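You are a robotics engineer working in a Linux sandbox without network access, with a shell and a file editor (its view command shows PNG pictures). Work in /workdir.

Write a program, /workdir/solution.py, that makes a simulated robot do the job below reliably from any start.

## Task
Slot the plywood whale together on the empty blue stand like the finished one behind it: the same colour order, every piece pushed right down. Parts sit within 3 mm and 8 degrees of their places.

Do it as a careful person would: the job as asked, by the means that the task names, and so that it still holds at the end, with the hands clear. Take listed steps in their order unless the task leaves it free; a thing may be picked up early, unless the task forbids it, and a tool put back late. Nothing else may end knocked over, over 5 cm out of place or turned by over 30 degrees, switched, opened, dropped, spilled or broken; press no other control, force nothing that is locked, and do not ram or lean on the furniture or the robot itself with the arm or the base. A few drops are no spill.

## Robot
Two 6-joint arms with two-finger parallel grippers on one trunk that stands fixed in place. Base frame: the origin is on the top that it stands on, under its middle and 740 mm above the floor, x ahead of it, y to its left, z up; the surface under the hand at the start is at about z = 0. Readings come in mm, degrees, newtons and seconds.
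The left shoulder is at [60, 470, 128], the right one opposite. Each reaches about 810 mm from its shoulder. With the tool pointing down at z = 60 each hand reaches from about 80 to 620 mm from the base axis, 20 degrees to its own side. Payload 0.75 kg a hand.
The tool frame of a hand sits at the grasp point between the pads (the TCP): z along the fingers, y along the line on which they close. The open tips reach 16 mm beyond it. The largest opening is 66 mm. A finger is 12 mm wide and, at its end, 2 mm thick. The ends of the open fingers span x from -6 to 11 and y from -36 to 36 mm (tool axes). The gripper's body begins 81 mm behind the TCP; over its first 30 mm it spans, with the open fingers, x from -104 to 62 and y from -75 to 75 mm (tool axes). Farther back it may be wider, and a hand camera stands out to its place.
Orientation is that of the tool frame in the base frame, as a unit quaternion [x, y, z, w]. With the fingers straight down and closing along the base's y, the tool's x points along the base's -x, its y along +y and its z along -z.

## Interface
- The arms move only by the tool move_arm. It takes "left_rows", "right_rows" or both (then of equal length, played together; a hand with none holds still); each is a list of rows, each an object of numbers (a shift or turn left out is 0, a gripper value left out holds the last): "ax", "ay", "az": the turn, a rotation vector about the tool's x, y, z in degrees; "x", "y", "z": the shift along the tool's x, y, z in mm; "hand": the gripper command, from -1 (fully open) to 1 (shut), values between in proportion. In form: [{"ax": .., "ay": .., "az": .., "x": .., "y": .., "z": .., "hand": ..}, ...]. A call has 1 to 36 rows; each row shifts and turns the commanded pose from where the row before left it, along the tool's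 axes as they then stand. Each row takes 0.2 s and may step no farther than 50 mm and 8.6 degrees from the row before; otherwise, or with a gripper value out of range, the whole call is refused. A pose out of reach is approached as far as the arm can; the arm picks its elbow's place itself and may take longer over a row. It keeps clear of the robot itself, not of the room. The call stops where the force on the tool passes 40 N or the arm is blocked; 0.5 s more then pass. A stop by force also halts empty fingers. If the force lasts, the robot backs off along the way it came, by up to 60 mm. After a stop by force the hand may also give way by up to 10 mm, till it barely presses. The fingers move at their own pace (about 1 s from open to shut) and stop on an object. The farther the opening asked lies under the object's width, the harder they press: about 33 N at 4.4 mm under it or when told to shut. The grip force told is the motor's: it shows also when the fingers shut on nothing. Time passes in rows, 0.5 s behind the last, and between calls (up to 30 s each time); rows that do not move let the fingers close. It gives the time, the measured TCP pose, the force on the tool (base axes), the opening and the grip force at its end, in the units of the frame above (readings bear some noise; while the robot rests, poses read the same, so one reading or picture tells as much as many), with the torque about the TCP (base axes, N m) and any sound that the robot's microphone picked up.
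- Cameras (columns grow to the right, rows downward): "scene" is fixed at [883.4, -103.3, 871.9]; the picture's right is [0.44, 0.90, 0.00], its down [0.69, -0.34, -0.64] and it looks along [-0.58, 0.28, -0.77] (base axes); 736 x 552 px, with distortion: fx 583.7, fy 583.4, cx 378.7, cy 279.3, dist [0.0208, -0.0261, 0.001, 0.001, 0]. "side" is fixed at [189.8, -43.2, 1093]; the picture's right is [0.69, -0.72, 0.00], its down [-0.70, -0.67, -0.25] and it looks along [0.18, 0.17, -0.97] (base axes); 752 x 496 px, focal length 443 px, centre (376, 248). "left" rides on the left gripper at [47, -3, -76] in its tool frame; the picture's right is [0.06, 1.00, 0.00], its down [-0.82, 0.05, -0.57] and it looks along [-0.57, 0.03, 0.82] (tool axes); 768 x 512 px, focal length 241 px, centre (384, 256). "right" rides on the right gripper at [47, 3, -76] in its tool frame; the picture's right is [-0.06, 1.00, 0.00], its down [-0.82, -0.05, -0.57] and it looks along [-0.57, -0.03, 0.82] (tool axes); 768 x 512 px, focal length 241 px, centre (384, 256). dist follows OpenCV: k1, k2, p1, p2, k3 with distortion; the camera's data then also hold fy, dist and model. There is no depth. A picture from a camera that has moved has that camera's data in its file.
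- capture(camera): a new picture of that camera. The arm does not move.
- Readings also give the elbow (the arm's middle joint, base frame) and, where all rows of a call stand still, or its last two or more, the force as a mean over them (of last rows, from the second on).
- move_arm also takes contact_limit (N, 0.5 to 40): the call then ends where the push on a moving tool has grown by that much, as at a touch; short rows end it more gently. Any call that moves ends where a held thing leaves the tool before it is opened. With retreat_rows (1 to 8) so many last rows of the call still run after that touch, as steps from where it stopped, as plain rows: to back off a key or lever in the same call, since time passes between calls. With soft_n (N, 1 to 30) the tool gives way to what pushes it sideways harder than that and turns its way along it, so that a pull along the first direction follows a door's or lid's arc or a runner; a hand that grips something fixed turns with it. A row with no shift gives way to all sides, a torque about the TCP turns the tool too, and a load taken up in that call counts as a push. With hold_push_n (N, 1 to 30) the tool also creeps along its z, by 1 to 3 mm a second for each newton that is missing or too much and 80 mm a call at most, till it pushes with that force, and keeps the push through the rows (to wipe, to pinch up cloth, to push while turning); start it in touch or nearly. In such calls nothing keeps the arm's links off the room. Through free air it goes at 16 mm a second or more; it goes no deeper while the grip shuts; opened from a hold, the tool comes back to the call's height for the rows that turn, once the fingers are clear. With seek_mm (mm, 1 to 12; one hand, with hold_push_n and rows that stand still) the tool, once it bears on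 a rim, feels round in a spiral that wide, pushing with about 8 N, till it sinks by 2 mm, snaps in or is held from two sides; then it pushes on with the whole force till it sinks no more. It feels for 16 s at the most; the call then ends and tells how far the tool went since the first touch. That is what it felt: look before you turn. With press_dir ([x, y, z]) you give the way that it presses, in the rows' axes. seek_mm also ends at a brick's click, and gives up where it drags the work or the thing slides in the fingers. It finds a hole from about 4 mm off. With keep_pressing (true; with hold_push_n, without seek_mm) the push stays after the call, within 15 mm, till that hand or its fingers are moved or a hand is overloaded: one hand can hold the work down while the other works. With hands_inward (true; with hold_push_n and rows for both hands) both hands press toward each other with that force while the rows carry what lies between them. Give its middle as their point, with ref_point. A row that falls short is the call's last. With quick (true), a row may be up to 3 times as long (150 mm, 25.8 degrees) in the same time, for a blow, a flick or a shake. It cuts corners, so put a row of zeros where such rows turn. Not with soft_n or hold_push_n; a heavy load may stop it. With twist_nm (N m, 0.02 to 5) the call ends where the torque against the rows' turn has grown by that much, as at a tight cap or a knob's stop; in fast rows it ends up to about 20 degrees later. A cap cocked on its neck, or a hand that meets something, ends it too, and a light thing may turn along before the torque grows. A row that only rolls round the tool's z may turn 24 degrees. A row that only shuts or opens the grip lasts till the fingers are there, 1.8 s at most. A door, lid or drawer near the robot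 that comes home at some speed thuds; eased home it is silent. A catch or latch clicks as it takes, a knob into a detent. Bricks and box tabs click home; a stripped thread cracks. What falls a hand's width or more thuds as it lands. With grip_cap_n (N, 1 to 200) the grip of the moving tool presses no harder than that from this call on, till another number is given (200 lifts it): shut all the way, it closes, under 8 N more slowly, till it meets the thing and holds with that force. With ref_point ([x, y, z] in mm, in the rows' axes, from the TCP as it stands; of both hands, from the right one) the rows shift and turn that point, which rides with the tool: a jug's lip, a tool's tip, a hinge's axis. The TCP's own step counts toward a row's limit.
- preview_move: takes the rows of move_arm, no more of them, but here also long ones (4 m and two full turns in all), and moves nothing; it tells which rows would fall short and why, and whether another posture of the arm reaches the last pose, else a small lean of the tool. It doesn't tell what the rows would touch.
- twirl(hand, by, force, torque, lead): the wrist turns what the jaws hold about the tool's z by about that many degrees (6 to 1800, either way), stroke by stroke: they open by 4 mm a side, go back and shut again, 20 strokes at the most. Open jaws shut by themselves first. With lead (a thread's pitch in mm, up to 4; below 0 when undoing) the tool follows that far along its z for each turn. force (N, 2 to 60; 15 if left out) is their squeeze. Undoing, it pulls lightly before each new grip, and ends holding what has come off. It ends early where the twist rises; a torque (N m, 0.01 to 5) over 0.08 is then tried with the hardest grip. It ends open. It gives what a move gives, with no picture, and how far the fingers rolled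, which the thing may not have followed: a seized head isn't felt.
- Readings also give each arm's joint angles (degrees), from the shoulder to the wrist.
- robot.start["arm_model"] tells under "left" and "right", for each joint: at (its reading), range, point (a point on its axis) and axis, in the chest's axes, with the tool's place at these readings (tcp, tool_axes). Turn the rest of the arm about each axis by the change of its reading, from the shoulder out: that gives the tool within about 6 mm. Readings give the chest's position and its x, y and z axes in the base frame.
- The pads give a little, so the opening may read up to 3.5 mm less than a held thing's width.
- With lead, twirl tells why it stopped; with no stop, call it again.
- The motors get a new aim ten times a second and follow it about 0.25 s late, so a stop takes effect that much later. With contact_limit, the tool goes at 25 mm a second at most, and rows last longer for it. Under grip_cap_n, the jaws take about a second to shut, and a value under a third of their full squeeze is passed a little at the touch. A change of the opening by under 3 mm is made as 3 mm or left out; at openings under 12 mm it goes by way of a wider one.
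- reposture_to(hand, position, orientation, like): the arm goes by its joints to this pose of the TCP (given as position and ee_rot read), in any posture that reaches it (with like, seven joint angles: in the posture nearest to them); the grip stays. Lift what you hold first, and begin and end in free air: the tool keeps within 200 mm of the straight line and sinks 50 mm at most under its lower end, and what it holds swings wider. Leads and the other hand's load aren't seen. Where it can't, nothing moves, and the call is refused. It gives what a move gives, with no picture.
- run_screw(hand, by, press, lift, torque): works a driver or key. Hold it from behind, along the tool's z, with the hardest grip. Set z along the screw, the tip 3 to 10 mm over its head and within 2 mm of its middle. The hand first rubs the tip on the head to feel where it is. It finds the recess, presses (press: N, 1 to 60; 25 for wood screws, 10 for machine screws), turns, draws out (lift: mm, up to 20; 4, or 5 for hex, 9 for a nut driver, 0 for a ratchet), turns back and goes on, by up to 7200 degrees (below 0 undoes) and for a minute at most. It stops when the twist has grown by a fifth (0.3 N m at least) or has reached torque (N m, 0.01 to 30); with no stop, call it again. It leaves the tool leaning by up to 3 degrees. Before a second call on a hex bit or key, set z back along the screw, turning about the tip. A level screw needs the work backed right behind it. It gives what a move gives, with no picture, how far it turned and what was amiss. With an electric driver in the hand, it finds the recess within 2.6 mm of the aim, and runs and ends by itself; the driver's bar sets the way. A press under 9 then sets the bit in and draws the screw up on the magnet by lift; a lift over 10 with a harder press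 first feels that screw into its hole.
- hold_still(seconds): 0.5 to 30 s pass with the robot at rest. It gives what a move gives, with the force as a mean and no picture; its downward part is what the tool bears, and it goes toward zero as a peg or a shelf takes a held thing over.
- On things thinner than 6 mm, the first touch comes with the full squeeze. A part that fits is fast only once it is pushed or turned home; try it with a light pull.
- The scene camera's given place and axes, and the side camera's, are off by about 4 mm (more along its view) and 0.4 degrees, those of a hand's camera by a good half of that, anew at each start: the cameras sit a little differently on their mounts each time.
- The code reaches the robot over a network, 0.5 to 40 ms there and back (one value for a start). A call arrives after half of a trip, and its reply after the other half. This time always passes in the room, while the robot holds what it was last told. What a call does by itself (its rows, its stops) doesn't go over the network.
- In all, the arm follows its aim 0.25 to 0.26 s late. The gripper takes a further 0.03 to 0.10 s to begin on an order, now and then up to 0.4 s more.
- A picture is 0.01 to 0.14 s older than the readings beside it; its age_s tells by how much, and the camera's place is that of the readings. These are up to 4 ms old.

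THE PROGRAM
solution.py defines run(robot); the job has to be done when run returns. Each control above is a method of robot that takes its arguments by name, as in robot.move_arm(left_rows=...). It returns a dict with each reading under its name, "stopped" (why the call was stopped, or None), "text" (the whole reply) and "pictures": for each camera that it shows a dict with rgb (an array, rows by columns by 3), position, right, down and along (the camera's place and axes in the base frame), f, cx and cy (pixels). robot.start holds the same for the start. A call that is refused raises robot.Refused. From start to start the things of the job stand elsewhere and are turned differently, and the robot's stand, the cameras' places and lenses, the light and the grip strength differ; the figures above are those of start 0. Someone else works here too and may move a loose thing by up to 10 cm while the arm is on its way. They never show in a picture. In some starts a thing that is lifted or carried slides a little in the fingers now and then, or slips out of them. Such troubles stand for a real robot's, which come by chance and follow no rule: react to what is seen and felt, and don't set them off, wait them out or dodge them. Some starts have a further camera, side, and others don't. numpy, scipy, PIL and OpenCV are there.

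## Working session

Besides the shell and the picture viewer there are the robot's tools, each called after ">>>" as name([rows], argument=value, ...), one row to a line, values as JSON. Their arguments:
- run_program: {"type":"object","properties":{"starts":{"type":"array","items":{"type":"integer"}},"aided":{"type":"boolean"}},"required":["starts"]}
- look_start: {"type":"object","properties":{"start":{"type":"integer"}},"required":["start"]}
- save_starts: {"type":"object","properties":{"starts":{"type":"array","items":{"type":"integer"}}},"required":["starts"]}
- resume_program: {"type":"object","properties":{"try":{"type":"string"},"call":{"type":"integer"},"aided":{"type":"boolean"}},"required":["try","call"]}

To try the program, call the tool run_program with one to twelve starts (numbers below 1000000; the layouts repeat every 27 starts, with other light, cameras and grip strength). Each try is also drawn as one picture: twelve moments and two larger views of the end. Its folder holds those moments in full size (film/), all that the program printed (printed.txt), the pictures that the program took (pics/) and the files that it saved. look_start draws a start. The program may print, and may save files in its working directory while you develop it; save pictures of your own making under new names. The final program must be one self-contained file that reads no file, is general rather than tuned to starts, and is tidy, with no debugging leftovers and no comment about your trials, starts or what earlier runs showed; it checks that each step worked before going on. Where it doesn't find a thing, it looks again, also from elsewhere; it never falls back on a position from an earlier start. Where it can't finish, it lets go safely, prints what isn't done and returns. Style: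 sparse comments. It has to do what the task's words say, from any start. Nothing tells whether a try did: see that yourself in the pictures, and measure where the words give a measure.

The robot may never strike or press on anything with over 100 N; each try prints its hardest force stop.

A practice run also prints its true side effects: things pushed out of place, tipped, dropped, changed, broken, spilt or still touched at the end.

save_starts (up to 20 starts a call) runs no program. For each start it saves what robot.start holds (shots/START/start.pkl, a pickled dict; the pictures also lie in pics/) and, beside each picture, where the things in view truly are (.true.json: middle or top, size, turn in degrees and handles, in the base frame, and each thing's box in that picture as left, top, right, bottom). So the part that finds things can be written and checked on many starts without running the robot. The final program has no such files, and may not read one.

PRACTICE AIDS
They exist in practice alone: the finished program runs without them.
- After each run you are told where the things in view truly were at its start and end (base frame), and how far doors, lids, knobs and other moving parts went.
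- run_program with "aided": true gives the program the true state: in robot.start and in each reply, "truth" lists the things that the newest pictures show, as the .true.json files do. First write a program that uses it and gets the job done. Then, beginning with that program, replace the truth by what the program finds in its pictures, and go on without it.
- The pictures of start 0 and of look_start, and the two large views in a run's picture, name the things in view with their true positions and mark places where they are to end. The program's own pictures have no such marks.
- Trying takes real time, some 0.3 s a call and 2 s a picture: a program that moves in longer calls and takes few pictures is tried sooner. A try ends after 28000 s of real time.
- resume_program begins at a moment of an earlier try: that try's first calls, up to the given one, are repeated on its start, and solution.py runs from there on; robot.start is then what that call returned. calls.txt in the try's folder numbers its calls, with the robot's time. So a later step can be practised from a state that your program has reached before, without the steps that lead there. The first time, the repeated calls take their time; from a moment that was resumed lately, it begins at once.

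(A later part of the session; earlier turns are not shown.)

```bash
cd /workdir && cat src/a_geom.py src/b_shape.py src/c_kit.py src/g_cell.py
```

```text
"""Slots the plywood whale together on the empty stand, in the colour order of the finished one.

The kit's outlines are fitted to the pictures, which tells where the things are and also how far the arms
and cameras are off their readings. One hand carries a part while the other's camera watches it go in.
Lengths are in mm and angles in degrees.
"""
import functools
import itertools
from collections import namedtuple

import cv2
import numpy as np
from scipy import ndimage
from scipy.optimize import linear_sum_assignment
from scipy.spatial.distance import cdist
from scipy.spatial.transform import Rotation


# ---------------------------------------------------------------- frames

def frame(p=(0, 0, 0), R=np.eye(3)):
    T = np.eye(4)
    T[:3, :3], T[:3, 3] = R, p
    return T


def shift(x=0.0, y=0.0, z=0.0):
    return frame((x, y, z))


def turn(axis, degrees):
    return frame(R=Rotation.from_euler(axis, degrees, degrees=True).as_matrix())


def inv(T):
    return frame(-T[:3, :3].T @ T[:3, 3], T[:3, :3].T)


def apply(T, points):
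    return np.asarray(points, float) @ T[:3, :3].T + T[:3, 3]


def from_vec(v):
    """Six numbers (a shift in mm, a rotation vector in degrees) as a frame."""
    return frame(v[:3], Rotation.from_rotvec(v[3:], degrees=True).as_matrix())


def to_vec(T):
    return np.r_[T[:3, 3], Rotation.from_matrix(T[:3, :3]).as_rotvec(degrees=True)]


def heading(T):
    return np.degrees(np.arctan2(T[1, 0], T[0, 0]))


def on_table(x, y, yaw):
    return shift(x, y) @ turn("z", yaw)


def unit(v):
    return v / np.maximum(np.linalg.norm(v, axis=-1, keepdims=True), 1e-9)


# ---------------------------------------------------------------- shapes

class Shape:
    """An extruded outline: an upright plate (x, z) or a slab that lies flat (x, y)."""
    CELL, RIM = 0.5, 12.0

    def __init__(self, outline, thick, upright=True, bevel=0.3):
        poly = np.array(outline, float)
        if cv2.contourArea(poly.astype(np.float32), oriented=True) < 0:
            poly = poly[::-1]
        self.poly, self.half, self.bevel, self.upright = poly, thick / 2, bevel, upright
        self.place = turn("x", 90) if upright else shift(z=thick / 2)
        sides = np.roll(poly, -1, 0) - poly
        self.side_normal = unit(sides[:, ::-1] * [1, -1])
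        before = np.roll(sides, 1, 0)
        self.convex = before[:, 0] * sides[:, 1] - before[:, 1] * sides[:, 0] > 0
        ends = np.cumsum(np.linalg.norm(sides, axis=1))
        along = np.arange(0.6, ends[-1], 1.25)
        k = np.searchsorted(ends, along)
        self.rim = poly[k] + sides[k] - unit(sides[k]) * (ends[k] - along)[:, None]
        self.rim_normal = self.side_normal[k]
        self.low, self.high = poly.min(0), poly.max(0)
        self.middle = apply(self.place, np.r_[(self.low + self.high) / 2, 0])
        self.upside_down = shift(*self.middle) @ turn("y", 180) @ shift(*-self.middle)
        self.radius = np.linalg.norm(np.r_[self.high - self.low, thick]) / 2
        size = np.ceil((self.high - self.low + 2 * self.RIM) / self.CELL).astype(int)
        mask = np.zeros(size[::-1], np.uint8)
        cv2.fillPoly(mask, [np.round(self.cells(poly) * 16).astype(np.int32)], 1, shift=4)
        self.field = (ndimage.distance_transform_edt(mask == 0) - ndimage.distance_transform_edt(mask)) * self.CELL
        pitch, margin = np.sqrt((mask.sum() * self.CELL ** 2) / 50).round(), 1.5 + 1.2 * self.half
        around = (self.rim + margin * self.rim_normal)[::int(pitch)]
        self.within = np.vstack([self.in_space(self.inner_points(pitch, 1.5), w) for w in ([0] if upright else [-self.half, self.half])])
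        self.around = self.in_space((around[self.outside(around) > 0.8 * margin] / 2).round() * 2)

    def in_space(self, uv, w=0.0):
        return apply(self.place, np.c_[uv, np.full(len(uv), w)])

    def cells(self, uv):
        return (uv - self.low + self.RIM) / self.CELL

    def outside(self, uv):
        """Signed distance from the outline."""
        c = self.cells(uv)
        k = np.clip(np.round(c), 0, np.array(self.field.shape[::-1]) - 1).astype(int)
        return self.field[k[..., 1], k[..., 0]] + np.linalg.norm(np.maximum(abs(c - k) - 0.5, 0), axis=-1) * self.CELL

    def distance(self, points):
        p = apply(inv(self.place), points)
        d = np.stack([self.outside(p[..., :2]), abs(p[..., 2]) - self.half], -1)
        return np.linalg.norm(np.maximum(d, 0), axis=-1) + np.minimum(d.max(-1), 0)

    def inner_points(self, pitch, margin):
        nx, ny = (self.high - self.low) // pitch / 2
        grid = np.mgrid[-nx:nx + 0.5, -ny:ny + 0.5].reshape(2, -1).T * pitch + (self.low + self.high) / 2
        return grid[self.outside(grid) < -margin]

    def balls(self, T):
        """Balls that fill a plate which lies at T."""
        spots = np.vstack([(self.rim - self.half * self.rim_normal)[::5], self.inner_points(14, 6)])
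        return np.c_[apply(T, self.in_space(spots)), np.full(len(spots), self.half)]

    def contour(self, eye):
        """Points of the silhouette seen from eye, with the surface normals there."""
        eye = apply(inv(self.place), eye)
        facing = ((eye[:2] - self.rim) * self.rim_normal).sum(1) > 0
        points, tangents, outward = [], [], []
        for s in (-1, 1):
            k = facing != (s * eye[2] > self.half)
            n, one = self.rim_normal[k], np.ones((k.sum(), 1))
            points.append(np.hstack([self.rim[k] - self.bevel * n, one * s * (self.half - self.bevel)]))
            tangents.append(np.hstack([n[:, ::-1] * [-1, 1], 0 * one]))
            outward.append(np.hstack([n, s * one]))
        facing = ((eye[:2] - self.poly) * self.side_normal).sum(1) > 0
        k = self.convex & (facing != np.roll(facing, 1))
        n, one = unit(self.side_normal + np.roll(self.side_normal, 1, 0))[k], np.ones((k.sum(), 1))
        for w in np.linspace(-1, 1, int(self.half * 1.4)) * (self.half - 1.2 - self.bevel):
            points.append(np.hstack([self.poly[k] - self.bevel * n, w * one]))
            tangents.append(one * [0, 0, 1])
            outward.append(np.hstack([n, 0 * one]))
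        points, tangents, outward = map(np.vstack, (points, tangents, outward))
        normals = unit(np.cross(tangents, points - eye))
        normals *= np.sign((normals * outward).sum(1))[:, None]
        R = self.place[:3, :3]
        return apply(self.place, points + self.bevel * normals), normals @ R.T

    def hit(self, eye, points):
        """Where the rays from eye through the points first enter the shape (1: at the point)."""
        back = inv(self.place)
        eye = apply(back, eye)
        rays = apply(back, points) - eye
        with np.errstate(divide="ignore", invalid="ignore"):
            a, b = (np.r_[self.low, -self.half] - eye) / rays, (np.r_[self.high, self.half] - eye) / rays
        t, end = np.maximum(np.minimum(a, b).max(1), 0), np.maximum(a, b).min(1)
        found = np.full(len(rays), np.inf)
        speed = np.linalg.norm(rays[:, :2], axis=1) + 1e-6
        live = np.flatnonzero(t <= end)
        for _ in range(40):
            if not len(live):
                break
            d = self.outside(eye[:2] + rays[live, :2] * t[live, None])
            found[live[d < 0]] = t[live[d < 0]]
            t[live] += np.maximum(d, 0.7) / speed[live]
            live = live[(d >= 0) & (t[live] <= end[live])]
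        return found


def rounded_box(length, width, radius):
    arc = np.radians(np.linspace(0, 90, 5))
    corner = np.c_[length / 2 - radius + radius * np.cos(arc), width / 2 - radius + radius * np.sin(arc)]
    return np.vstack([corner, corner[::-1] * [-1, 1], -corner, corner[::-1] * [1, -1]])


# ---------------------------------------------------------------- the kit (mm)

PLY = 6.0
GROOVE_PITCH, LAST_GROOVE, ACROSS_BLOCK = 42.0, 63.0, shift(z=8) @ turn("z", -90)
STAND_TOP, TAB_DEPTH = 24.0, 16.0
IN_RAIL, ON_STAND = shift(z=8), shift(-6.6, 0, STAND_TOP - TAB_DEPTH)
# from the head: place along the back, slot bottom, the back's height on the head's and on the tail's side
SLOTS = [(-89.1, 111.8, 126.7, 130.9), (-59.3, 85.9, 133.6, 133.9), (-31.4, 84.7, 132.9, 131.4), (-3.5, 82.7, 128.3, 125.5),
         (24.4, 78.7, 120.5, 116.8), (52.3, 72.6, 110.3, 105.7), (80.3, 67.6, 98.8, 95.5), (135.8, 121.4, 138.8, 136.8)]
RIB_SIZES = {"red": (58, 106), "orange": (57.6, 104.5), "yellow": (55.6, 99.3), "green": (52.7, 91.2), "blue": (48.6, 81), "purple": (43.9, 70)}
TABS = [(-69.2, -33.7), (46.9, 70.2)]


def back_slot(x, bottom, left, right):
    lip = min(left, right)
    side = np.array([(5.5, lip), (3.45, lip - 4.9), (3.45, bottom)])
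    return [(x + 5.5, right + 0.01), *(side + [x, 0]), *(side[::-1] * [-1, 1] + [x, 0]), (x - 5.5, left + 0.01)]


def body_outline():
    line = [(-122.2, 75.8), (-120.1, 64.4), (-115.4, 54.3), (-108, 46.2), (-99, 41.8), (-85.5, 39.3)]
    for a, b in TABS:
        line += [(a, 38.4), (a, 1.2), (a + 1, 0.2), (b - 1, 0.2), (b, 1.2), (b, 38.8)]
    line += [(85.6, 41.2), (100.4, 44.5), (115.6, 50.3), (129.4, 58.7), (140.7, 70), (148.2, 84), (152.4, 99.6),
             (154.4, 114.3), (153.1, 126.3), (147.7, 134.2), *back_slot(*SLOTS[-1]), (122.8, 134.5), (119, 127.7),
             (118.4, 117.4), (116.8, 106.9), (112, 100.4), (104.6, 95.8), (95.8, 94.5)]
    for slot in SLOTS[-2::-1]:
        line += back_slot(*slot)
    return line + [(-100.3, 123.6), (-110.3, 115.9), (-117.6, 105.3), (-121.7, 90.4)]


def slotted(half, depth):
    """A symmetric piece from the right half of its outline, with a slot up from its foot."""
    half = np.vstack([[(3.3, depth), (3.3, 5), (5.5, 0)], half])
    return np.vstack([half, half[half[:, 0] > 0][::-1] * [-1, 1]])


def arc(x, z, radius, first, last, count):
    angle = np.radians(np.linspace(first, last, count))
    return (radius * np.c_[np.cos(angle), np.sin(angle)] + [x, z]).round(2)


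def rib_outline(width, height, power=2.62, cut=0.82):
    circle = arc(0, 0, 1000, -np.degrees(np.arcsin(cut ** (power / 2))), 90, 26) / 1000
    oval = np.sign(circle) * abs(circle) ** (2 / power)
    return slotted((oval + [0, cut]) * [width / 2, height / (1 + cut)], height / 2 - 1)


def in_slot(slot, depth):
    return shift(slot[0], 0, slot[1] - depth) @ turn("z", 90)


DEPTHS = [18.2, *(height / 2 - 1 for _, height in RIB_SIZES.values()), 18.2]
SPOUT = slotted([(14, 0), (15, 1), (15, 40.5), *arc(17, 50.5, 10, -85, 112, 12), (11, 59), *arc(0, 60, 11, 15, 90, 6)], DEPTHS[0])
TAIL = slotted([(15.5, 0), (17.2, 3), (17, 16), (17.6, 27), (19, 31.8), (21.3, 35.5), (26.9, 40.6), (34, 45.5), (37.6, 49), (40.2, 53.1),
                (42.4, 57.5), (43.4, 62), (43.3, 65.3), (42.3, 68), (40, 69.9), (37.2, 70.8), (28.2, 70.9), (19.2, 69.2), (14.8, 67.5),
                (10.8, 65), (5, 59.3), (2.6, 57.2), (0, 56.5)], DEPTHS[-1])

BODY = Shape(body_outline(), PLY)
PIECES = [Shape(line, PLY) for line in [SPOUT, *(rib_outline(*size) for size in RIB_SIZES.values()), TAIL]]
STAND = Shape(rounded_box(220, 90, 6), STAND_TOP, False, 0.8)
RAIL = Shape(rounded_box(200, 56, 4), 22, False, 2)
BLOCK = Shape(rounded_box(176, 84, 4), 22, False, 2)


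# ---------------------------------------------------------------- moving and looking

PARKED = np.array([5, -35, 115, 0, 80, 0.0])
EFFORT = np.array([1, 1, 1, 0.5, 0.5, 0.35])
UNKNOWN_HEIGHT, WALLS = 155.0, (-200.0, 600.0)
# how far a thing may lie from where it is believed to be (mm and degrees, along and about its axes)
ON_TABLE = np.array([1, 1, 0, 0, 0, 0.4])
IN_GROOVE = np.array([1.0, 0.3, 0.2, 1.0, 0.7, 0.6])
IN_HAND = np.array([1.5, 0.2, 1.5, 0.6, 3.0, 0.6])
BY_EDGES = np.array([2, 0.5, 1.5, 2, 6, 3])
IN_SLOT = np.array([0.3, 0.3, 2.0, 0.8, 0.8, 1.0])
IN_STAND = np.array([0.3, 0.2, 0.2, 1.0, 0.15, 0.2])
FALLEN = np.array([4, 4, 4, 8, 5, 8])
FLAT = np.array([3, 0.3, 3, 0.5, 4, 0.5])


class Cell:
    """The arms, the cameras, and the things whose places are known."""

    def __init__(self, robot):
        self.robot, self.belief, self.rng = robot, Belief(), np.random.default_rng(0)
        self.arms = [Arm(name, robot, self.belief) for name in ("left", "right")]
        self.arms[1].other, self.arms[0].other = self.arms
        self.fixtures = fixtures([arm.told for arm in self.arms])
        self.keep_out = [(*arm.told.parent.pose[:2, 3], 45, 116) for arm in self.arms]
        self.balance = {name: table_balance(picture["rgb"]) for name, picture in robot.start["pictures"].items()}
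        self.fixed = [Thing(name, pose=camera_pose(robot.start["pictures"][name])) for name in ("scene", "side") if name in self.balance]
        for camera in self.fixed:
            self.belief.loosen(camera, (4, 4, 7, 0.4, 0.4, 0.4))
        self.holders, self.scene, self.walls, self.lost_at = [], [], WALLS, None

    def missing(self, things):
        return [t for t in things if t not in self.scene]

    def holder(self, thing):
        return next((arm for arm in self.arms if thing.rides_on(arm.hand)), None)

    def group(self, *roots):
        return [t for t in self.scene if any(t.rides_on(root) for root in roots)]

    def roots(self):
        return [t for t in self.scene if t.parent is None]

    def room(self, arm=None, but=None, balls=(), floor=None):
        """What is in an arm's way; without an arm, what is in the way of both."""
        things = [t for t in self.scene if t is not but and self.holder(t) is None]
        balls = [self.fixtures, self.keep_out, *balls] + ([] if arm is None else [arm.other.balls()])
        if floor is None:
            floor = UNKNOWN_HEIGHT if self.missing(self.holders) else 0.0
        return Room(things, np.vstack(balls), floor, self.walls)

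    def table_top(self):
        """The outline of the things that stand on the table, within which there is surely table."""
        corners = [apply(t.world(), t.shape.in_space(t.shape.poly)) for t in self.roots()] + [self.fixtures[self.fixtures[:, 2] < 10, :3]]
        return cv2.convexHull(np.vstack(corners)[:, :2].astype(np.float32))

    def go_to_any(self, arm, postures, margin=22):
        """Travels through free air to the first posture that has a way; parks the other arm if it is empty and hinders."""
        if arm.load is not None and arm.load.meshed():
            raise Stuck(f"the {arm.load.name} is still in its slot")
        for _ in range(2):
            rooms = [self.room(arm)] + ([self.room(arm, floor=0)] if self.missing(self.holders) else [])
            for q in postures[:4]:
                if joint_room(q) > -3 and rooms[0].clearance(*arm.chain.balls(q, arm.bulk())) > 1:
                    way = find_way(arm.chain, arm.bulk(), rooms, arm.q, q, margin, self.rng)
                    if way is not None:
                        return arm.travel(way)
            if postures[0] is not PARKED and arm.other.load is None:
                self.park(arm.other)
            margin *= 0.6
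        raise Stuck(f"no way for the {arm.name} arm")

    def go(self, arm, q, margin=22):
        self.go_to_any(arm, [q], margin)

    def gaps(self, arm, postures):
        return self.room(arm, floor=0).clearance(*arm.chain.balls(np.nan_to_num(postures), arm.bulk()))

    def make_room(self, arm, postures):
        """Parks the other arm if it is near this one at any of the postures."""
        other = arm.other.balls()
        for q in postures:
            own = arm.balls(np.nan_to_num(q))
            if (cdist(own[:, :3], other[:, :3]) - own[:, 3:] - other[:, 3]).min() < 50:
                return self.park(arm.other)

    def park(self, arm):
        if abs(arm.q - PARKED).max() > 5:
            self.go(arm, PARKED)

    def capture(self, camera):
        try:
            picture = self.robot.capture(camera=camera.name)["pictures"][camera.name]
        except self.robot.Refused as refusal:
            raise Stuck(str(refusal)) from refusal
        balls = np.vstack([self.fixtures] + [arm.balls(hand=hand_balls(arm.gap)) for arm in self.arms])
        return View(picture, camera, balls, self.balance[camera.name])

    def match(self, views, subjects):
        seen = self.group(*subjects)
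        coarse = [view for view in views if seen and self.belief.spread(view.camera)[3:].max() > 0.8]
        return Fit(self.belief, views, seen, self.scene, coarse)

    def slack(self, thing):
        """How loosely a thing lies once it is found anew, and about which frame."""
        arm = self.holder(thing)
        if arm is not None:
            return IN_HAND if arm.gap < 2 * PLY else BY_EDGES, inv(thing.pose) @ shift(*PAD)
        if thing.parent is not None:
            return IN_SLOT if thing.parent is thing.host else 2 * IN_GROOVE, np.eye(4)
        return (FALLEN, shift(*thing.shape.middle)) if thing.shape.upright else (4 * ON_TABLE, np.eye(4))

    def shifted(self, views, thing):
        """Poses to try: along the thing's slot, or where it covers its colours better, on the table or between the fingers."""
        group, middle = self.group(thing), apply(thing.world(), thing.shape.middle)
        if thing.parent is None:
            plane, reach, degrees, pitch = shift(*middle[:2]), (125, 125), 45, 4
        elif self.holder(thing) is None:
            return thing.heights() if thing.parent is thing.host else []
        else:
            plane, reach, degrees, pitch = frame(middle, thing.world()[:3, :3]) @ turn("x", 90), (70, 70), 75, 2
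            # seen edge on, a plate doesn't show how it lies in its own plane
            views = [view for view in views if abs(unit(middle - view.camera.world()[:3, 3]) @ plane[:3, 2]) > 0.25]
            if not views:
                return []
        hunt = Hunt(views, [t for t in self.scene if t not in group])
        score, move = hunt.sweep(group, plane, reach, degrees, pitch)
        better = score > max(hunt.sweep(group, plane, (0, 0), 0, pitch)[0] + 0.12, 0.2)
        return [thing.pose @ inv(thing.world()) @ move @ thing.world()] if better else []

    def try_poses(self, views, thing, poses, flip, others=()):
        """Fits from each pose, with flip also upside down. Gives the best support, the belief before and after, and the fit."""
        before, results, captive = self.belief.remember(), [], thing.parent is not None and thing.meshed()
        for pose in poses + [pose @ thing.shape.upside_down for pose in poses if flip]:
            self.belief.put(thing, thing.parent, pose, np.zeros(6))
            self.belief.loosen(thing, *self.slack(thing))
            start, fit = self.belief.remember(), self.match(views, [*others, thing])
            share, count = fit.support(*self.group(thing))
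            off_pads = self.holder(thing) is not None and thing.shape.distance(apply(inv(thing.pose), PAD)) > 10
            possible = count > 25 and not off_pads and (thing.meshed() or not captive)
            results.append((share * possible, start, self.belief.remember(), fit))
            self.belief.recall(before)
        return max(results, key=lambda result: result[0])

    def look(self, cameras, *subjects):
        """Corrects the belief by new pictures. What doesn't lie on its edges is sought nearby; what is gone is forgotten."""
        views = [self.capture(camera) for camera in cameras]
        before = self.belief.remember()
        fit = self.match(views, subjects)
        for subject in subjects:
            share, count = fit.support(*self.group(subject))
            flip = subject.tumbled and self.holder(subject) is not None
            if count < 25 or share > (0.88 if flip else 0.72):
                continue
            after, others = self.belief.remember(), [s for s in subjects if s is not subject and s in self.scene]
            self.belief.recall(before)
            self.match(views, others)
            elsewhere = self.shifted(views, subject)
            self.belief.recall(before)
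            anew, *outcome = self.try_poses(views, subject, elsewhere + [subject.pose], flip, others)
            if anew > max(share + 0.12, 0.55):
                before, after, fit = outcome
            self.belief.recall(after)
            if max(share, anew) < 0.55 and self.holder(subject) is None and self.gone(views, subject):
                self.forget(subject)
                self.belief.recall(before)
                fit = self.match(views, others)
        return views, fit

    def gone(self, views, thing):
        """Whether the pictures show the bare table in the thing's place."""
        bare = np.concatenate([view.showing(thing, self.scene, "table") for view in views])
        return len(bare) > 12 and bare.mean() > 0.5

    def forget(self, thing):
        self.scene, self.lost_at = [t for t in self.scene if not t.rides_on(thing)], thing.world()[:2, 3]
        thing.losses += 1

    def blind_eye(self, arm, pose, balls=()):
        """What the arm's camera would see at this pose, past its open fingers and other balls."""
        hand = hand_balls(WIDE).copy()
        hand[:, :3] = apply(pose @ inv(arm.camera.pose), hand[:, :3])
        return Eye(self.robot.start["pictures"][arm.name], Thing("eye", pose=pose), np.vstack([hand, *balls]))

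    def free_viewpoints(self, arm, points, distances):
        q, cameras = viewpoints(arm, points, self.rng, 1500, distances, (30, 85))
        free = np.flatnonzero(self.room(arm).clearance(*arm.chain.balls(q[:250], hand_balls(WIDE))) > 45)[:80]
        return q[free], cameras[free]
```

```bash
cd /workdir && cat src/i_job.py
```

```text
# ---------------------------------------------------------------- the job

Step = namedtuple("Step", "arm grasp place seat")
LET_GO = 14.0
ASIDE = [(0, 0), (0, 0), (1.2, 0.9), (-1.2, -0.9), (1.2, -0.9), (-1.2, 0.9)]


def attempt(step, *arguments):
    """Runs a step; tells and gives what kept it from working."""
    try:
        step(*arguments)
    except Stuck as trouble:
        print(trouble)
        return trouble
    return None


class Job(Table):
    """Builds the whale: one hand holds a part while the other's camera watches it go in."""

    def plan(self, part):
        """The next step on the cheapest way of the part to a seat, if there is one."""
        room, here, holder = self.room(but=part), part.world(), self.holder(part)
        holds = list(itertools.product(self.arms, part.pinches))
        if holder is None:
            grasps = part.pinches + (part.rims + part.edges if part.parent is None else [])
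            starts = [(pick_strain(arm, here, g, room), arm, g) for arm, g in itertools.product(self.arms, grasps)]
        else:
            starts = [(0, holder, Grasp(-4, inv(part.pose), PLY if holder.gap < 2 * PLY else holder.gap))]
            holds += [starts[0][1:]] if holder.gap < 2 * PLY else []
        ends = []
        for (arm, g), seat in itertools.product(holds, part.seats):
            T = part.host.world() @ seat @ g.frame
            cost = strain(arm, [T, T @ BACK_OFF, shift(z=part.entry + 22) @ T], LET_GO, room, 2 if g.price >= 0 else -1)
            if np.isfinite(cost):
                ends.append((cost + g.price, arm, g, seat))
        for cost, arm, last, seat in cheapest(ends, 2):
            ends += [(cost + 25 + g.price, arm.other, g, None) for g in part.pinches + part.rims if crowding(g, last) < 5]
        starts, ends = ([(cost + part.wariness(*rest[:2]), *rest) for cost, *rest in cheapest(options, None)] for options in (starts, ends))
        routes = [(first + last + 8 * (a is not b), a, g, b, h, seat) for first, a, g in starts
                  for last, b, h, seat in ends if a is not b or (g is h and seat is not None)]
        routes = [(cost + (0 if a is b else crowding(g, h)), a, g, b, h, seat) for cost, a, g, b, h, seat in cheapest(routes, 1500)]
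        for _, a, g, b, h, seat in cheapest(routes, 200):
            if a is b:
                return Step(a, g, None, seat)
            place = meeting_place(a, g, b, h, room, self.rng)
            if place is not None:
                return Step(a, g, None, seat) if holder is None else Step(b, h, place, seat)
        return None

    def watch(self, arm, part, poses):
        """Brings the free arm to where its camera best sees the part at these poses."""
        holder = arm.other
        postures = np.nan_to_num(holder.chain.joints(np.array(poses) @ inv(part.pose)))
        foot = np.mean([T[:3, 3] for T in poses], axis=0) + [0, 0, 15]
        q, cameras = viewpoints(arm, foot, self.rng, 4000, (150, 320), (15, 65))
        rays = foot - cameras[:, :3, 3]
        cost = (np.linalg.norm(rays, axis=1) / 100 - 2.5 * abs(unit(rays) @ poses[0][:3, 1])
                + np.linalg.norm((q - arm.q) * EFFORT, axis=1) / 150)
        room, order = self.room(arm, balls=map(holder.balls, postures)), np.argsort(cost)
        order = order[room.clearance(*arm.chain.balls(q[order], hand_balls(WIDE)), far=30) > 24][:25]
        if not len(order):
            raise Stuck(f"no view of the {part.name}")
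        others = [t for t in self.scene if t is not part]
        for k, (T, posture) in itertools.product(order, zip(poses, postures)):
            eye = self.blind_eye(arm, cameras[k], [self.fixtures, holder.balls(posture, hand_balls(PLY))])
            ghost = Thing("ghost", pose=T, shape=part.shape)
            own, _, across, _ = eye.outline(ghost, others + [ghost])
            J = eye.slopes(ghost, own, across)[1]
            cov = np.linalg.inv(J.T @ J / 4 + np.diag(1 / np.square([4, 1, 4, 1, 5, 1])))
            cost[k] += 5 * np.sqrt(cov.diagonal() @ [1, 0, 1, 0, 1, 0]) / len(poses)
        arm.open_to(WIDE)
        self.go_to_any(arm, q[order[np.argsort(cost[order])]])

    def confirm(self, cameras, thing, *subjects):
        """Looks, and gives up the step unless the thing, and a held subject, show about where they were."""
        loads = [arm.load for arm in self.arms if arm.load is not None]
        limits = [(each, each.world(), mm, degrees) for each, mm, degrees in [(thing, 14, 8), *((load, 40, 25) for load in loads)]]
        for load in loads:
            self.belief.loosen(load, *self.slack(load))
        fit = self.look(cameras, *dict.fromkeys([*subjects, thing]))[1]
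        for each, before, mm, degrees in limits:
            move = to_vec(inv(before) @ each.world())
            if each not in self.scene or np.linalg.norm(move[:3]) > mm or np.linalg.norm(move[3:]) > degrees:
                raise Stuck(f"the {each.name} has moved")
        for each in [thing, *loads]:
            share, count = fit.support(*self.group(each))
            if share < 0.3 and count > 25:
                if each not in loads:
                    self.forget(each)
                raise Stuck(f"the {each.name} isn't where it was")

    def take(self, arm, part, grasp):
        """From just in front of the part: moves in and shuts."""
        arm.line(part.world() @ grasp.frame @ shift(z=-16))
        arm.settle(part.world() @ grasp.frame @ shift(z=-16), PAD, 2.5 if grasp.width == PLY else 1.5)
        arm.line(part.world() @ grasp.frame, 4, free=grasp.width == PLY)
        arm.settle(part.world() @ grasp.frame, PAD, 1.5 if grasp.width == PLY else 4, 2)
        miss = to_vec(inv(arm.pose() @ shift(*PAD)) @ part.world() @ grasp.frame @ shift(*PAD))
        arm.grip(0)
        if not -4 < arm.gap - grasp.width < 2.5:
            arm.grip(opening(grasp.width))
            raise Stuck(f"the {part.name} isn't in the fingers")
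        pad = grasp.frame @ shift(*PAD)
        pose = shift(*PAD) @ from_vec(miss * [1, 0, 1, 0, 1, 0]) @ inv(pad)
        self.belief.put(part, arm.hand, pose, IN_HAND if grasp.width == PLY else BY_EDGES, pad)
        arm.load = part

    def pick(self, arm, part, grasp):
        source, T = part.parent, part.world() @ grasp.frame
        arm.open_to(WIDE)
        over, *others = arm.chain.joints(np.array([shift(z=70) @ T @ BACK_OFF, T @ BACK_OFF, T, shift(z=90) @ T]))
        self.make_room(arm, [over, *others])
        if joint_room(over) > 0 and self.room().clearance(*arm.chain.balls(over, arm.bulk())) > 15:
            self.go(arm, over)
        self.confirm([arm.camera, self.fixed[0]], part, *self.roots())
        arm.open_to(opening(grasp.width))
        self.go(arm, arm.chain.joints(part.world() @ grasp.frame @ BACK_OFF))
        self.confirm([arm.camera], part, *self.roots())
        self.take(arm, part, grasp)
        if source is not part.host:
            for holder in self.holders:
                self.belief.loosen(holder, ON_TABLE * (source in (holder, None)))
            arm.line(shift(z=22) @ arm.pose(), 5, free=False)
            for _ in range(3):
                arm.line(shift(z=34) @ arm.pose(), 12)
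                if self.gaps(arm, [arm.q])[0] > 3:
                    break

    def drag(self, part):
        """Slides a fallen part under the fingertips to where it can be grasped. One that stands on edge topples."""
        room, here, table = self.room(but=part), part.world(), self.table_top()
        if abs(here[2, 1]) > 0.7:
            solid = part.shape.in_space(part.shape.inner_points(2, 5), -PLY / 2 * np.sign(here[2, 1]))
            spot = apply(here, solid[np.linalg.norm(solid - part.shape.middle, axis=1).argmin()])
        else:
            spot = max(apply(here, part.shape.in_space(part.shape.rim)), key=lambda point: point[2]) - [0, 0, 2]
        centres, ways = part.shape.balls(here)[:, :3], []
        rooms = [Room([t], self.fixtures, -50, self.walls) for t in self.scene if t is not part]
        for angle, length in itertools.product(range(0, 360, 20), (35, 60, 90, 130)):
            way = apply(turn("z", angle), (length, 0, 0))
            swept = np.array([centres, centres * [1, 1, 0] + [0, 0, PLY / 2]])[:, None] + np.linspace(0, way, 10)[:, None]
            gaps = np.vstack([each.clearance(swept, np.array([PLY / 2])) for each in rooms])
            if (gaps.min(1) > np.minimum(gaps[:, 0], 8) - 2).all() and cv2.pointPolygonTest(table, (spot + way)[:2].tolist(), True) > 10:
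                cost = min(pick_strain(arm, shift(*way) @ here, g, room) for arm in self.arms for g in part.edges if g.price == 8)
                ways.append((min(cost, 30) + length / 40 - gaps[:, -1].min() / 10, way))
        for _, way in cheapest(ways, 12):
            hands = []
            for arm, azimuth, tilt, roll in itertools.product(self.arms, range(0, 360, 30), (15, 32, 48), range(0, 360, 90)):
                T = shift(*spot) @ turn("z", azimuth) @ turn("y", 180 - tilt) @ turn("z", roll) @ shift(-5.5, 0, -16)
                poses = [shift(*way * share) @ T @ move for share in np.linspace(0, 1, 5) for move in (np.eye(4), BACK_OFF)]
                hands.append((strain(arm, poses, 0, room, 2) + tilt / 10, arm, T))
            cost, arm, T = min(hands, key=lambda option: option[0])
            if np.isfinite(cost):
                arm.open_to(0)
                self.go(arm, arm.chain.joints(T @ BACK_OFF))
                arm.line(T @ shift(z=-10))
                arm.line(shift(z=-3) @ T, 4, free=False)
                arm.line(shift(*way - [0, 0, 3]) @ T, 5, free=False)
                part.pose = shift(*way) @ here
                arm.line(arm.pose() @ BACK_OFF)
                return self.forget(part)
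        raise NotNow(f"the {part.name} is out of reach")

    def hand_over(self, part, taker, grasp, place):
        giver = taker.other
        self.park(taker)
        self.go(giver, giver.chain.joints(place @ inv(part.pose)))
        self.watch(taker, part, [part.world()])
        self.confirm([taker.camera], part, part)
        taker.open_to(opening(grasp.width))
        self.go(taker, taker.chain.joints(part.world() @ grasp.frame @ BACK_OFF), 15)
        self.confirm([taker.camera], part, part)
        self.take(taker, part, grasp)
        giver.load = None
        giver.grip(opening(giver.gap))
        giver.line(giver.pose() @ BACK_OFF, 8)

    def insert(self, arm, part, seat):
        def above(height):
            return part.host.world() @ shift(z=height) @ seat

        def hand(height, aside=(0, 0)):
            return above(height) @ shift(*aside) @ inv(part.pose)

        def push(height, aside=(0, 0)):
            """Lowers the part by short steps as long as it follows, and looks how high it then is."""
            start = max(part.offset()[2], height)
            for z in np.linspace(start, height, int((start - height) / 13) + 2)[1:]:
                arm.line(hand(z, aside), 3, free=False)
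                if part.offset()[2] > z + 4:
                    break
            self.touched(part)
            self.confirm([watcher.camera], self.stand, self.stand, part)
            return part.offset()[2]

        def pass_gate(top, bottom, tries):
            arm.line(hand(top + 5), 5, top == part.entry and not tries)
            self.confirm([watcher.camera, arm.camera], self.stand, self.stand, part)
            arm.settle(hand(top + 2.5, ASIDE[tries]), apply(part.pose, part.feet), 0.7 if part is self.body else 1.3, 6 if top == part.entry else 3)
            return push(bottom, ASIDE[tries]) < bottom + 3

        watcher = arm.other
        if not part.meshed():
            self.go(arm, arm.chain.joints(hand(part.entry + 22)))
        self.watch(watcher, part, [above(part.entry + 10), above(0)])
        self.confirm([watcher.camera, arm.camera], self.stand, self.stand, part)
        part.tumbled = False
        for top, bottom in part.gates:
            if part.offset()[2] > bottom + 3 and not any(pass_gate(top, bottom, k) for k in range(len(ASIDE))):
                raise Stuck(f"the {part.name} doesn't go in")
        for beyond, enough in ((4, 1.2), (8, 2.2), (11, 2.2)):
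            if push(-beyond) < enough:
                break
        self.leave_in_slot(arm)
        self.look([watcher.camera, arm.camera], self.stand, part)

    def touched(self, part):
        self.belief.loosen(self.stand, ON_TABLE * 0.7)
        if part is not self.body:
            self.belief.loosen(self.body, IN_STAND)

    def leave_in_slot(self, arm):
        part, height = arm.load, arm.load.offset()[2]
        arm.relax()
        self.belief.put(part, part.host, shift(z=height if height > 2.2 else 0) @ part.nearest_seat(), IN_SLOT)
        self.touched(part)
        arm.load = None
        arm.grip(LET_GO)
        arm.line(arm.pose() @ BACK_OFF, 8)

    def check_load(self, arm):
        part, arm.load = arm.load, None
        if part.parent is arm.hand:
            arm.grip(0)
            if arm.gap > EMPTY:
                arm.load = part
            else:
                self.forget(part)
                part.parent = None

    def withdraw(self, arm):
        """Gets a hand out into free air. A part that sticks in the whale is left there."""
        part, start = arm.load, arm.pose()
        if part is not None and part.meshed():
            if not part.caught():
                arm.line(shift(z=11) @ start, 3, free=False)
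                if arm.pose()[2, 3] > start[2, 3] + 6:
                    return arm.line(shift(z=part.entry + 20 - part.offset()[2]) @ arm.pose(), free=False)
                arm.line(start, 3, free=False)
            self.leave_in_slot(arm)
        else:
            goal = start @ BACK_OFF if part is None else shift(z=30) @ start
            now, then = self.gaps(arm, [arm.q, arm.chain.joints(goal)])
            if now < (12 if self.lost_at is None else 60) and then > now - 1:
                if part is None:
                    arm.open_to(max(arm.gap, LET_GO))
                arm.line(goal, free=False)
            lowest = (arm.balls() @ [0, 0, 1, -1]).min()
            if self.lost_at is not None and lowest < UNKNOWN_HEIGHT:
                goal = shift(z=min(UNKNOWN_HEIGHT - lowest, 90)) @ arm.pose()
                now, then = self.gaps(arm, [arm.q, arm.chain.joints(goal)])
                if then > min(now, 20) - 1:
                    arm.line(goal, free=False)

    def recover(self):
        for step, loaded in ((self.check_load, True), (self.withdraw, False), (self.withdraw, True),
                             (self.park, False), (self.park, True), (self.park, False)):
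            for arm in self.arms:
                if (arm.load is not None) == loaded:
                    attempt(step, arm)

    def set_down(self, arm):
        """Lays the arm's load on a free spot of the table."""
        part, table = arm.load, self.table_top()
        room, things = self.room(arm, floor=0), self.room(arm, floor=-100)
        for lean, x, y, yaw in self.rng.uniform((-70, 0, -450, -180), (70, 450, 450, 180), (4000, 4)):
            T = on_table(x, y, yaw) @ turn("x", lean) @ turn("y", 4 * yaw) @ shift(*-part.shape.middle)
            T[2, 3] += PLY - apply(T, part.shape.in_space(part.shape.poly))[:, 2].min()
            T, balls = T @ inv(part.pose), part.shape.balls(T)
            if (cv2.pointPolygonTest(table, (x, y), True) > 30 and things.clearance(balls[:, :3], balls[:, 3]) > 40
                    and np.isfinite(strain(arm, [T, T @ BACK_OFF, shift(z=150) @ T], opening(arm.gap), room, 4))):
                self.go(arm, arm.chain.joints(shift(z=150) @ T))
                arm.line(T, 8, free=False)
                self.forget(part)
                arm.load = part.parent = None
                arm.grip(opening(arm.gap))
                return arm.line(arm.pose() @ BACK_OFF)
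        raise Stuck(f"no place to put the {part.name} down")

    def advance(self, part):
        """Takes the next step with the part, from wherever it is."""
        if len(self.questions(part)):
            return self.survey(part)
        step, holder = self.plan(part), self.holder(part)
        if step is None and part.parent is None:
            return self.drag(part)
        if step is None:
            raise (NotNow if holder is None else Stuck)(f"the {part.name} is out of reach")
        try:
            if holder is None:
                self.pick(step.arm, part, step.grasp)
            elif holder is step.arm:
                self.insert(holder, part, step.seat)
            else:
                self.hand_over(part, step.arm, step.grasp, step.place)
        except Stuck:
            part.setbacks.append(step[:2])
            raise

    def fit(self, part):
        """Takes one step after another, whatever became of the last, till the part is seated."""
        for _ in range(20):
            if part in self.scene and part.seated():
                return
            trouble = attempt(self.advance, part)
            if trouble is not None:
                self.recover()
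            if isinstance(trouble, NotNow):
                break
        for arm in self.arms:
            if arm.load is not None:
                self.set_down(arm)

    def inspect(self):
        """Measures anew, from both hands, how each part sits."""
        for arm in self.arms:
            postures, cameras = self.free_viewpoints(arm, apply(self.stand.world(), (0, 0, 90)), (220, 300))
            if len(postures):
                arm.open_to(WIDE)
                self.go_to_any(arm, postures[np.argsort(cameras[:, 2, 3] + 0.3 * np.linalg.norm((postures - arm.q) * EFFORT, axis=1))], 30)
        fitted = [part for part in self.parts if part.parent is part.host]
        for part in fitted:
            self.belief.loosen(part, IN_STAND if part is self.body else IN_SLOT)
        self.look([arm.camera for arm in self.arms], self.stand, *fitted)

    def insist(self, step, *arguments):
        for _ in range(2):
            if attempt(step, *arguments) is None:
                return
            self.recover()
        step(*arguments)

    def build(self):
        for arm in self.arms:
            attempt(arm.rise_if_stretched)
            self.insist(self.park, arm)
        self.insist(self.find_kit)
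        for arm in self.arms:
            self.insist(self.calibrate, arm)
        for _ in range(3):
            for part in [self.body, *self.ribs[::-1], self.spout, self.tail]:
                if self.missing(self.holders):
                    self.insist(self.survey)
                if part is self.body or self.body.seated():
                    self.fit(part)
            self.insist(self.inspect)
            if not self.undone():
                return

    def undone(self):
        return [part.name for part in self.parts if not (part in self.scene and part.seated())]


def run(robot):
    job = Job(robot)
    if attempt(job.build) is not None:
        job.recover()
    for arm in job.arms:
        if arm.load is not None:
            attempt(job.set_down, arm)
        attempt(job.park, arm)
    print("Not in place: " + ", ".join(job.undone()) if job.undone() else "The whale is finished.")
```

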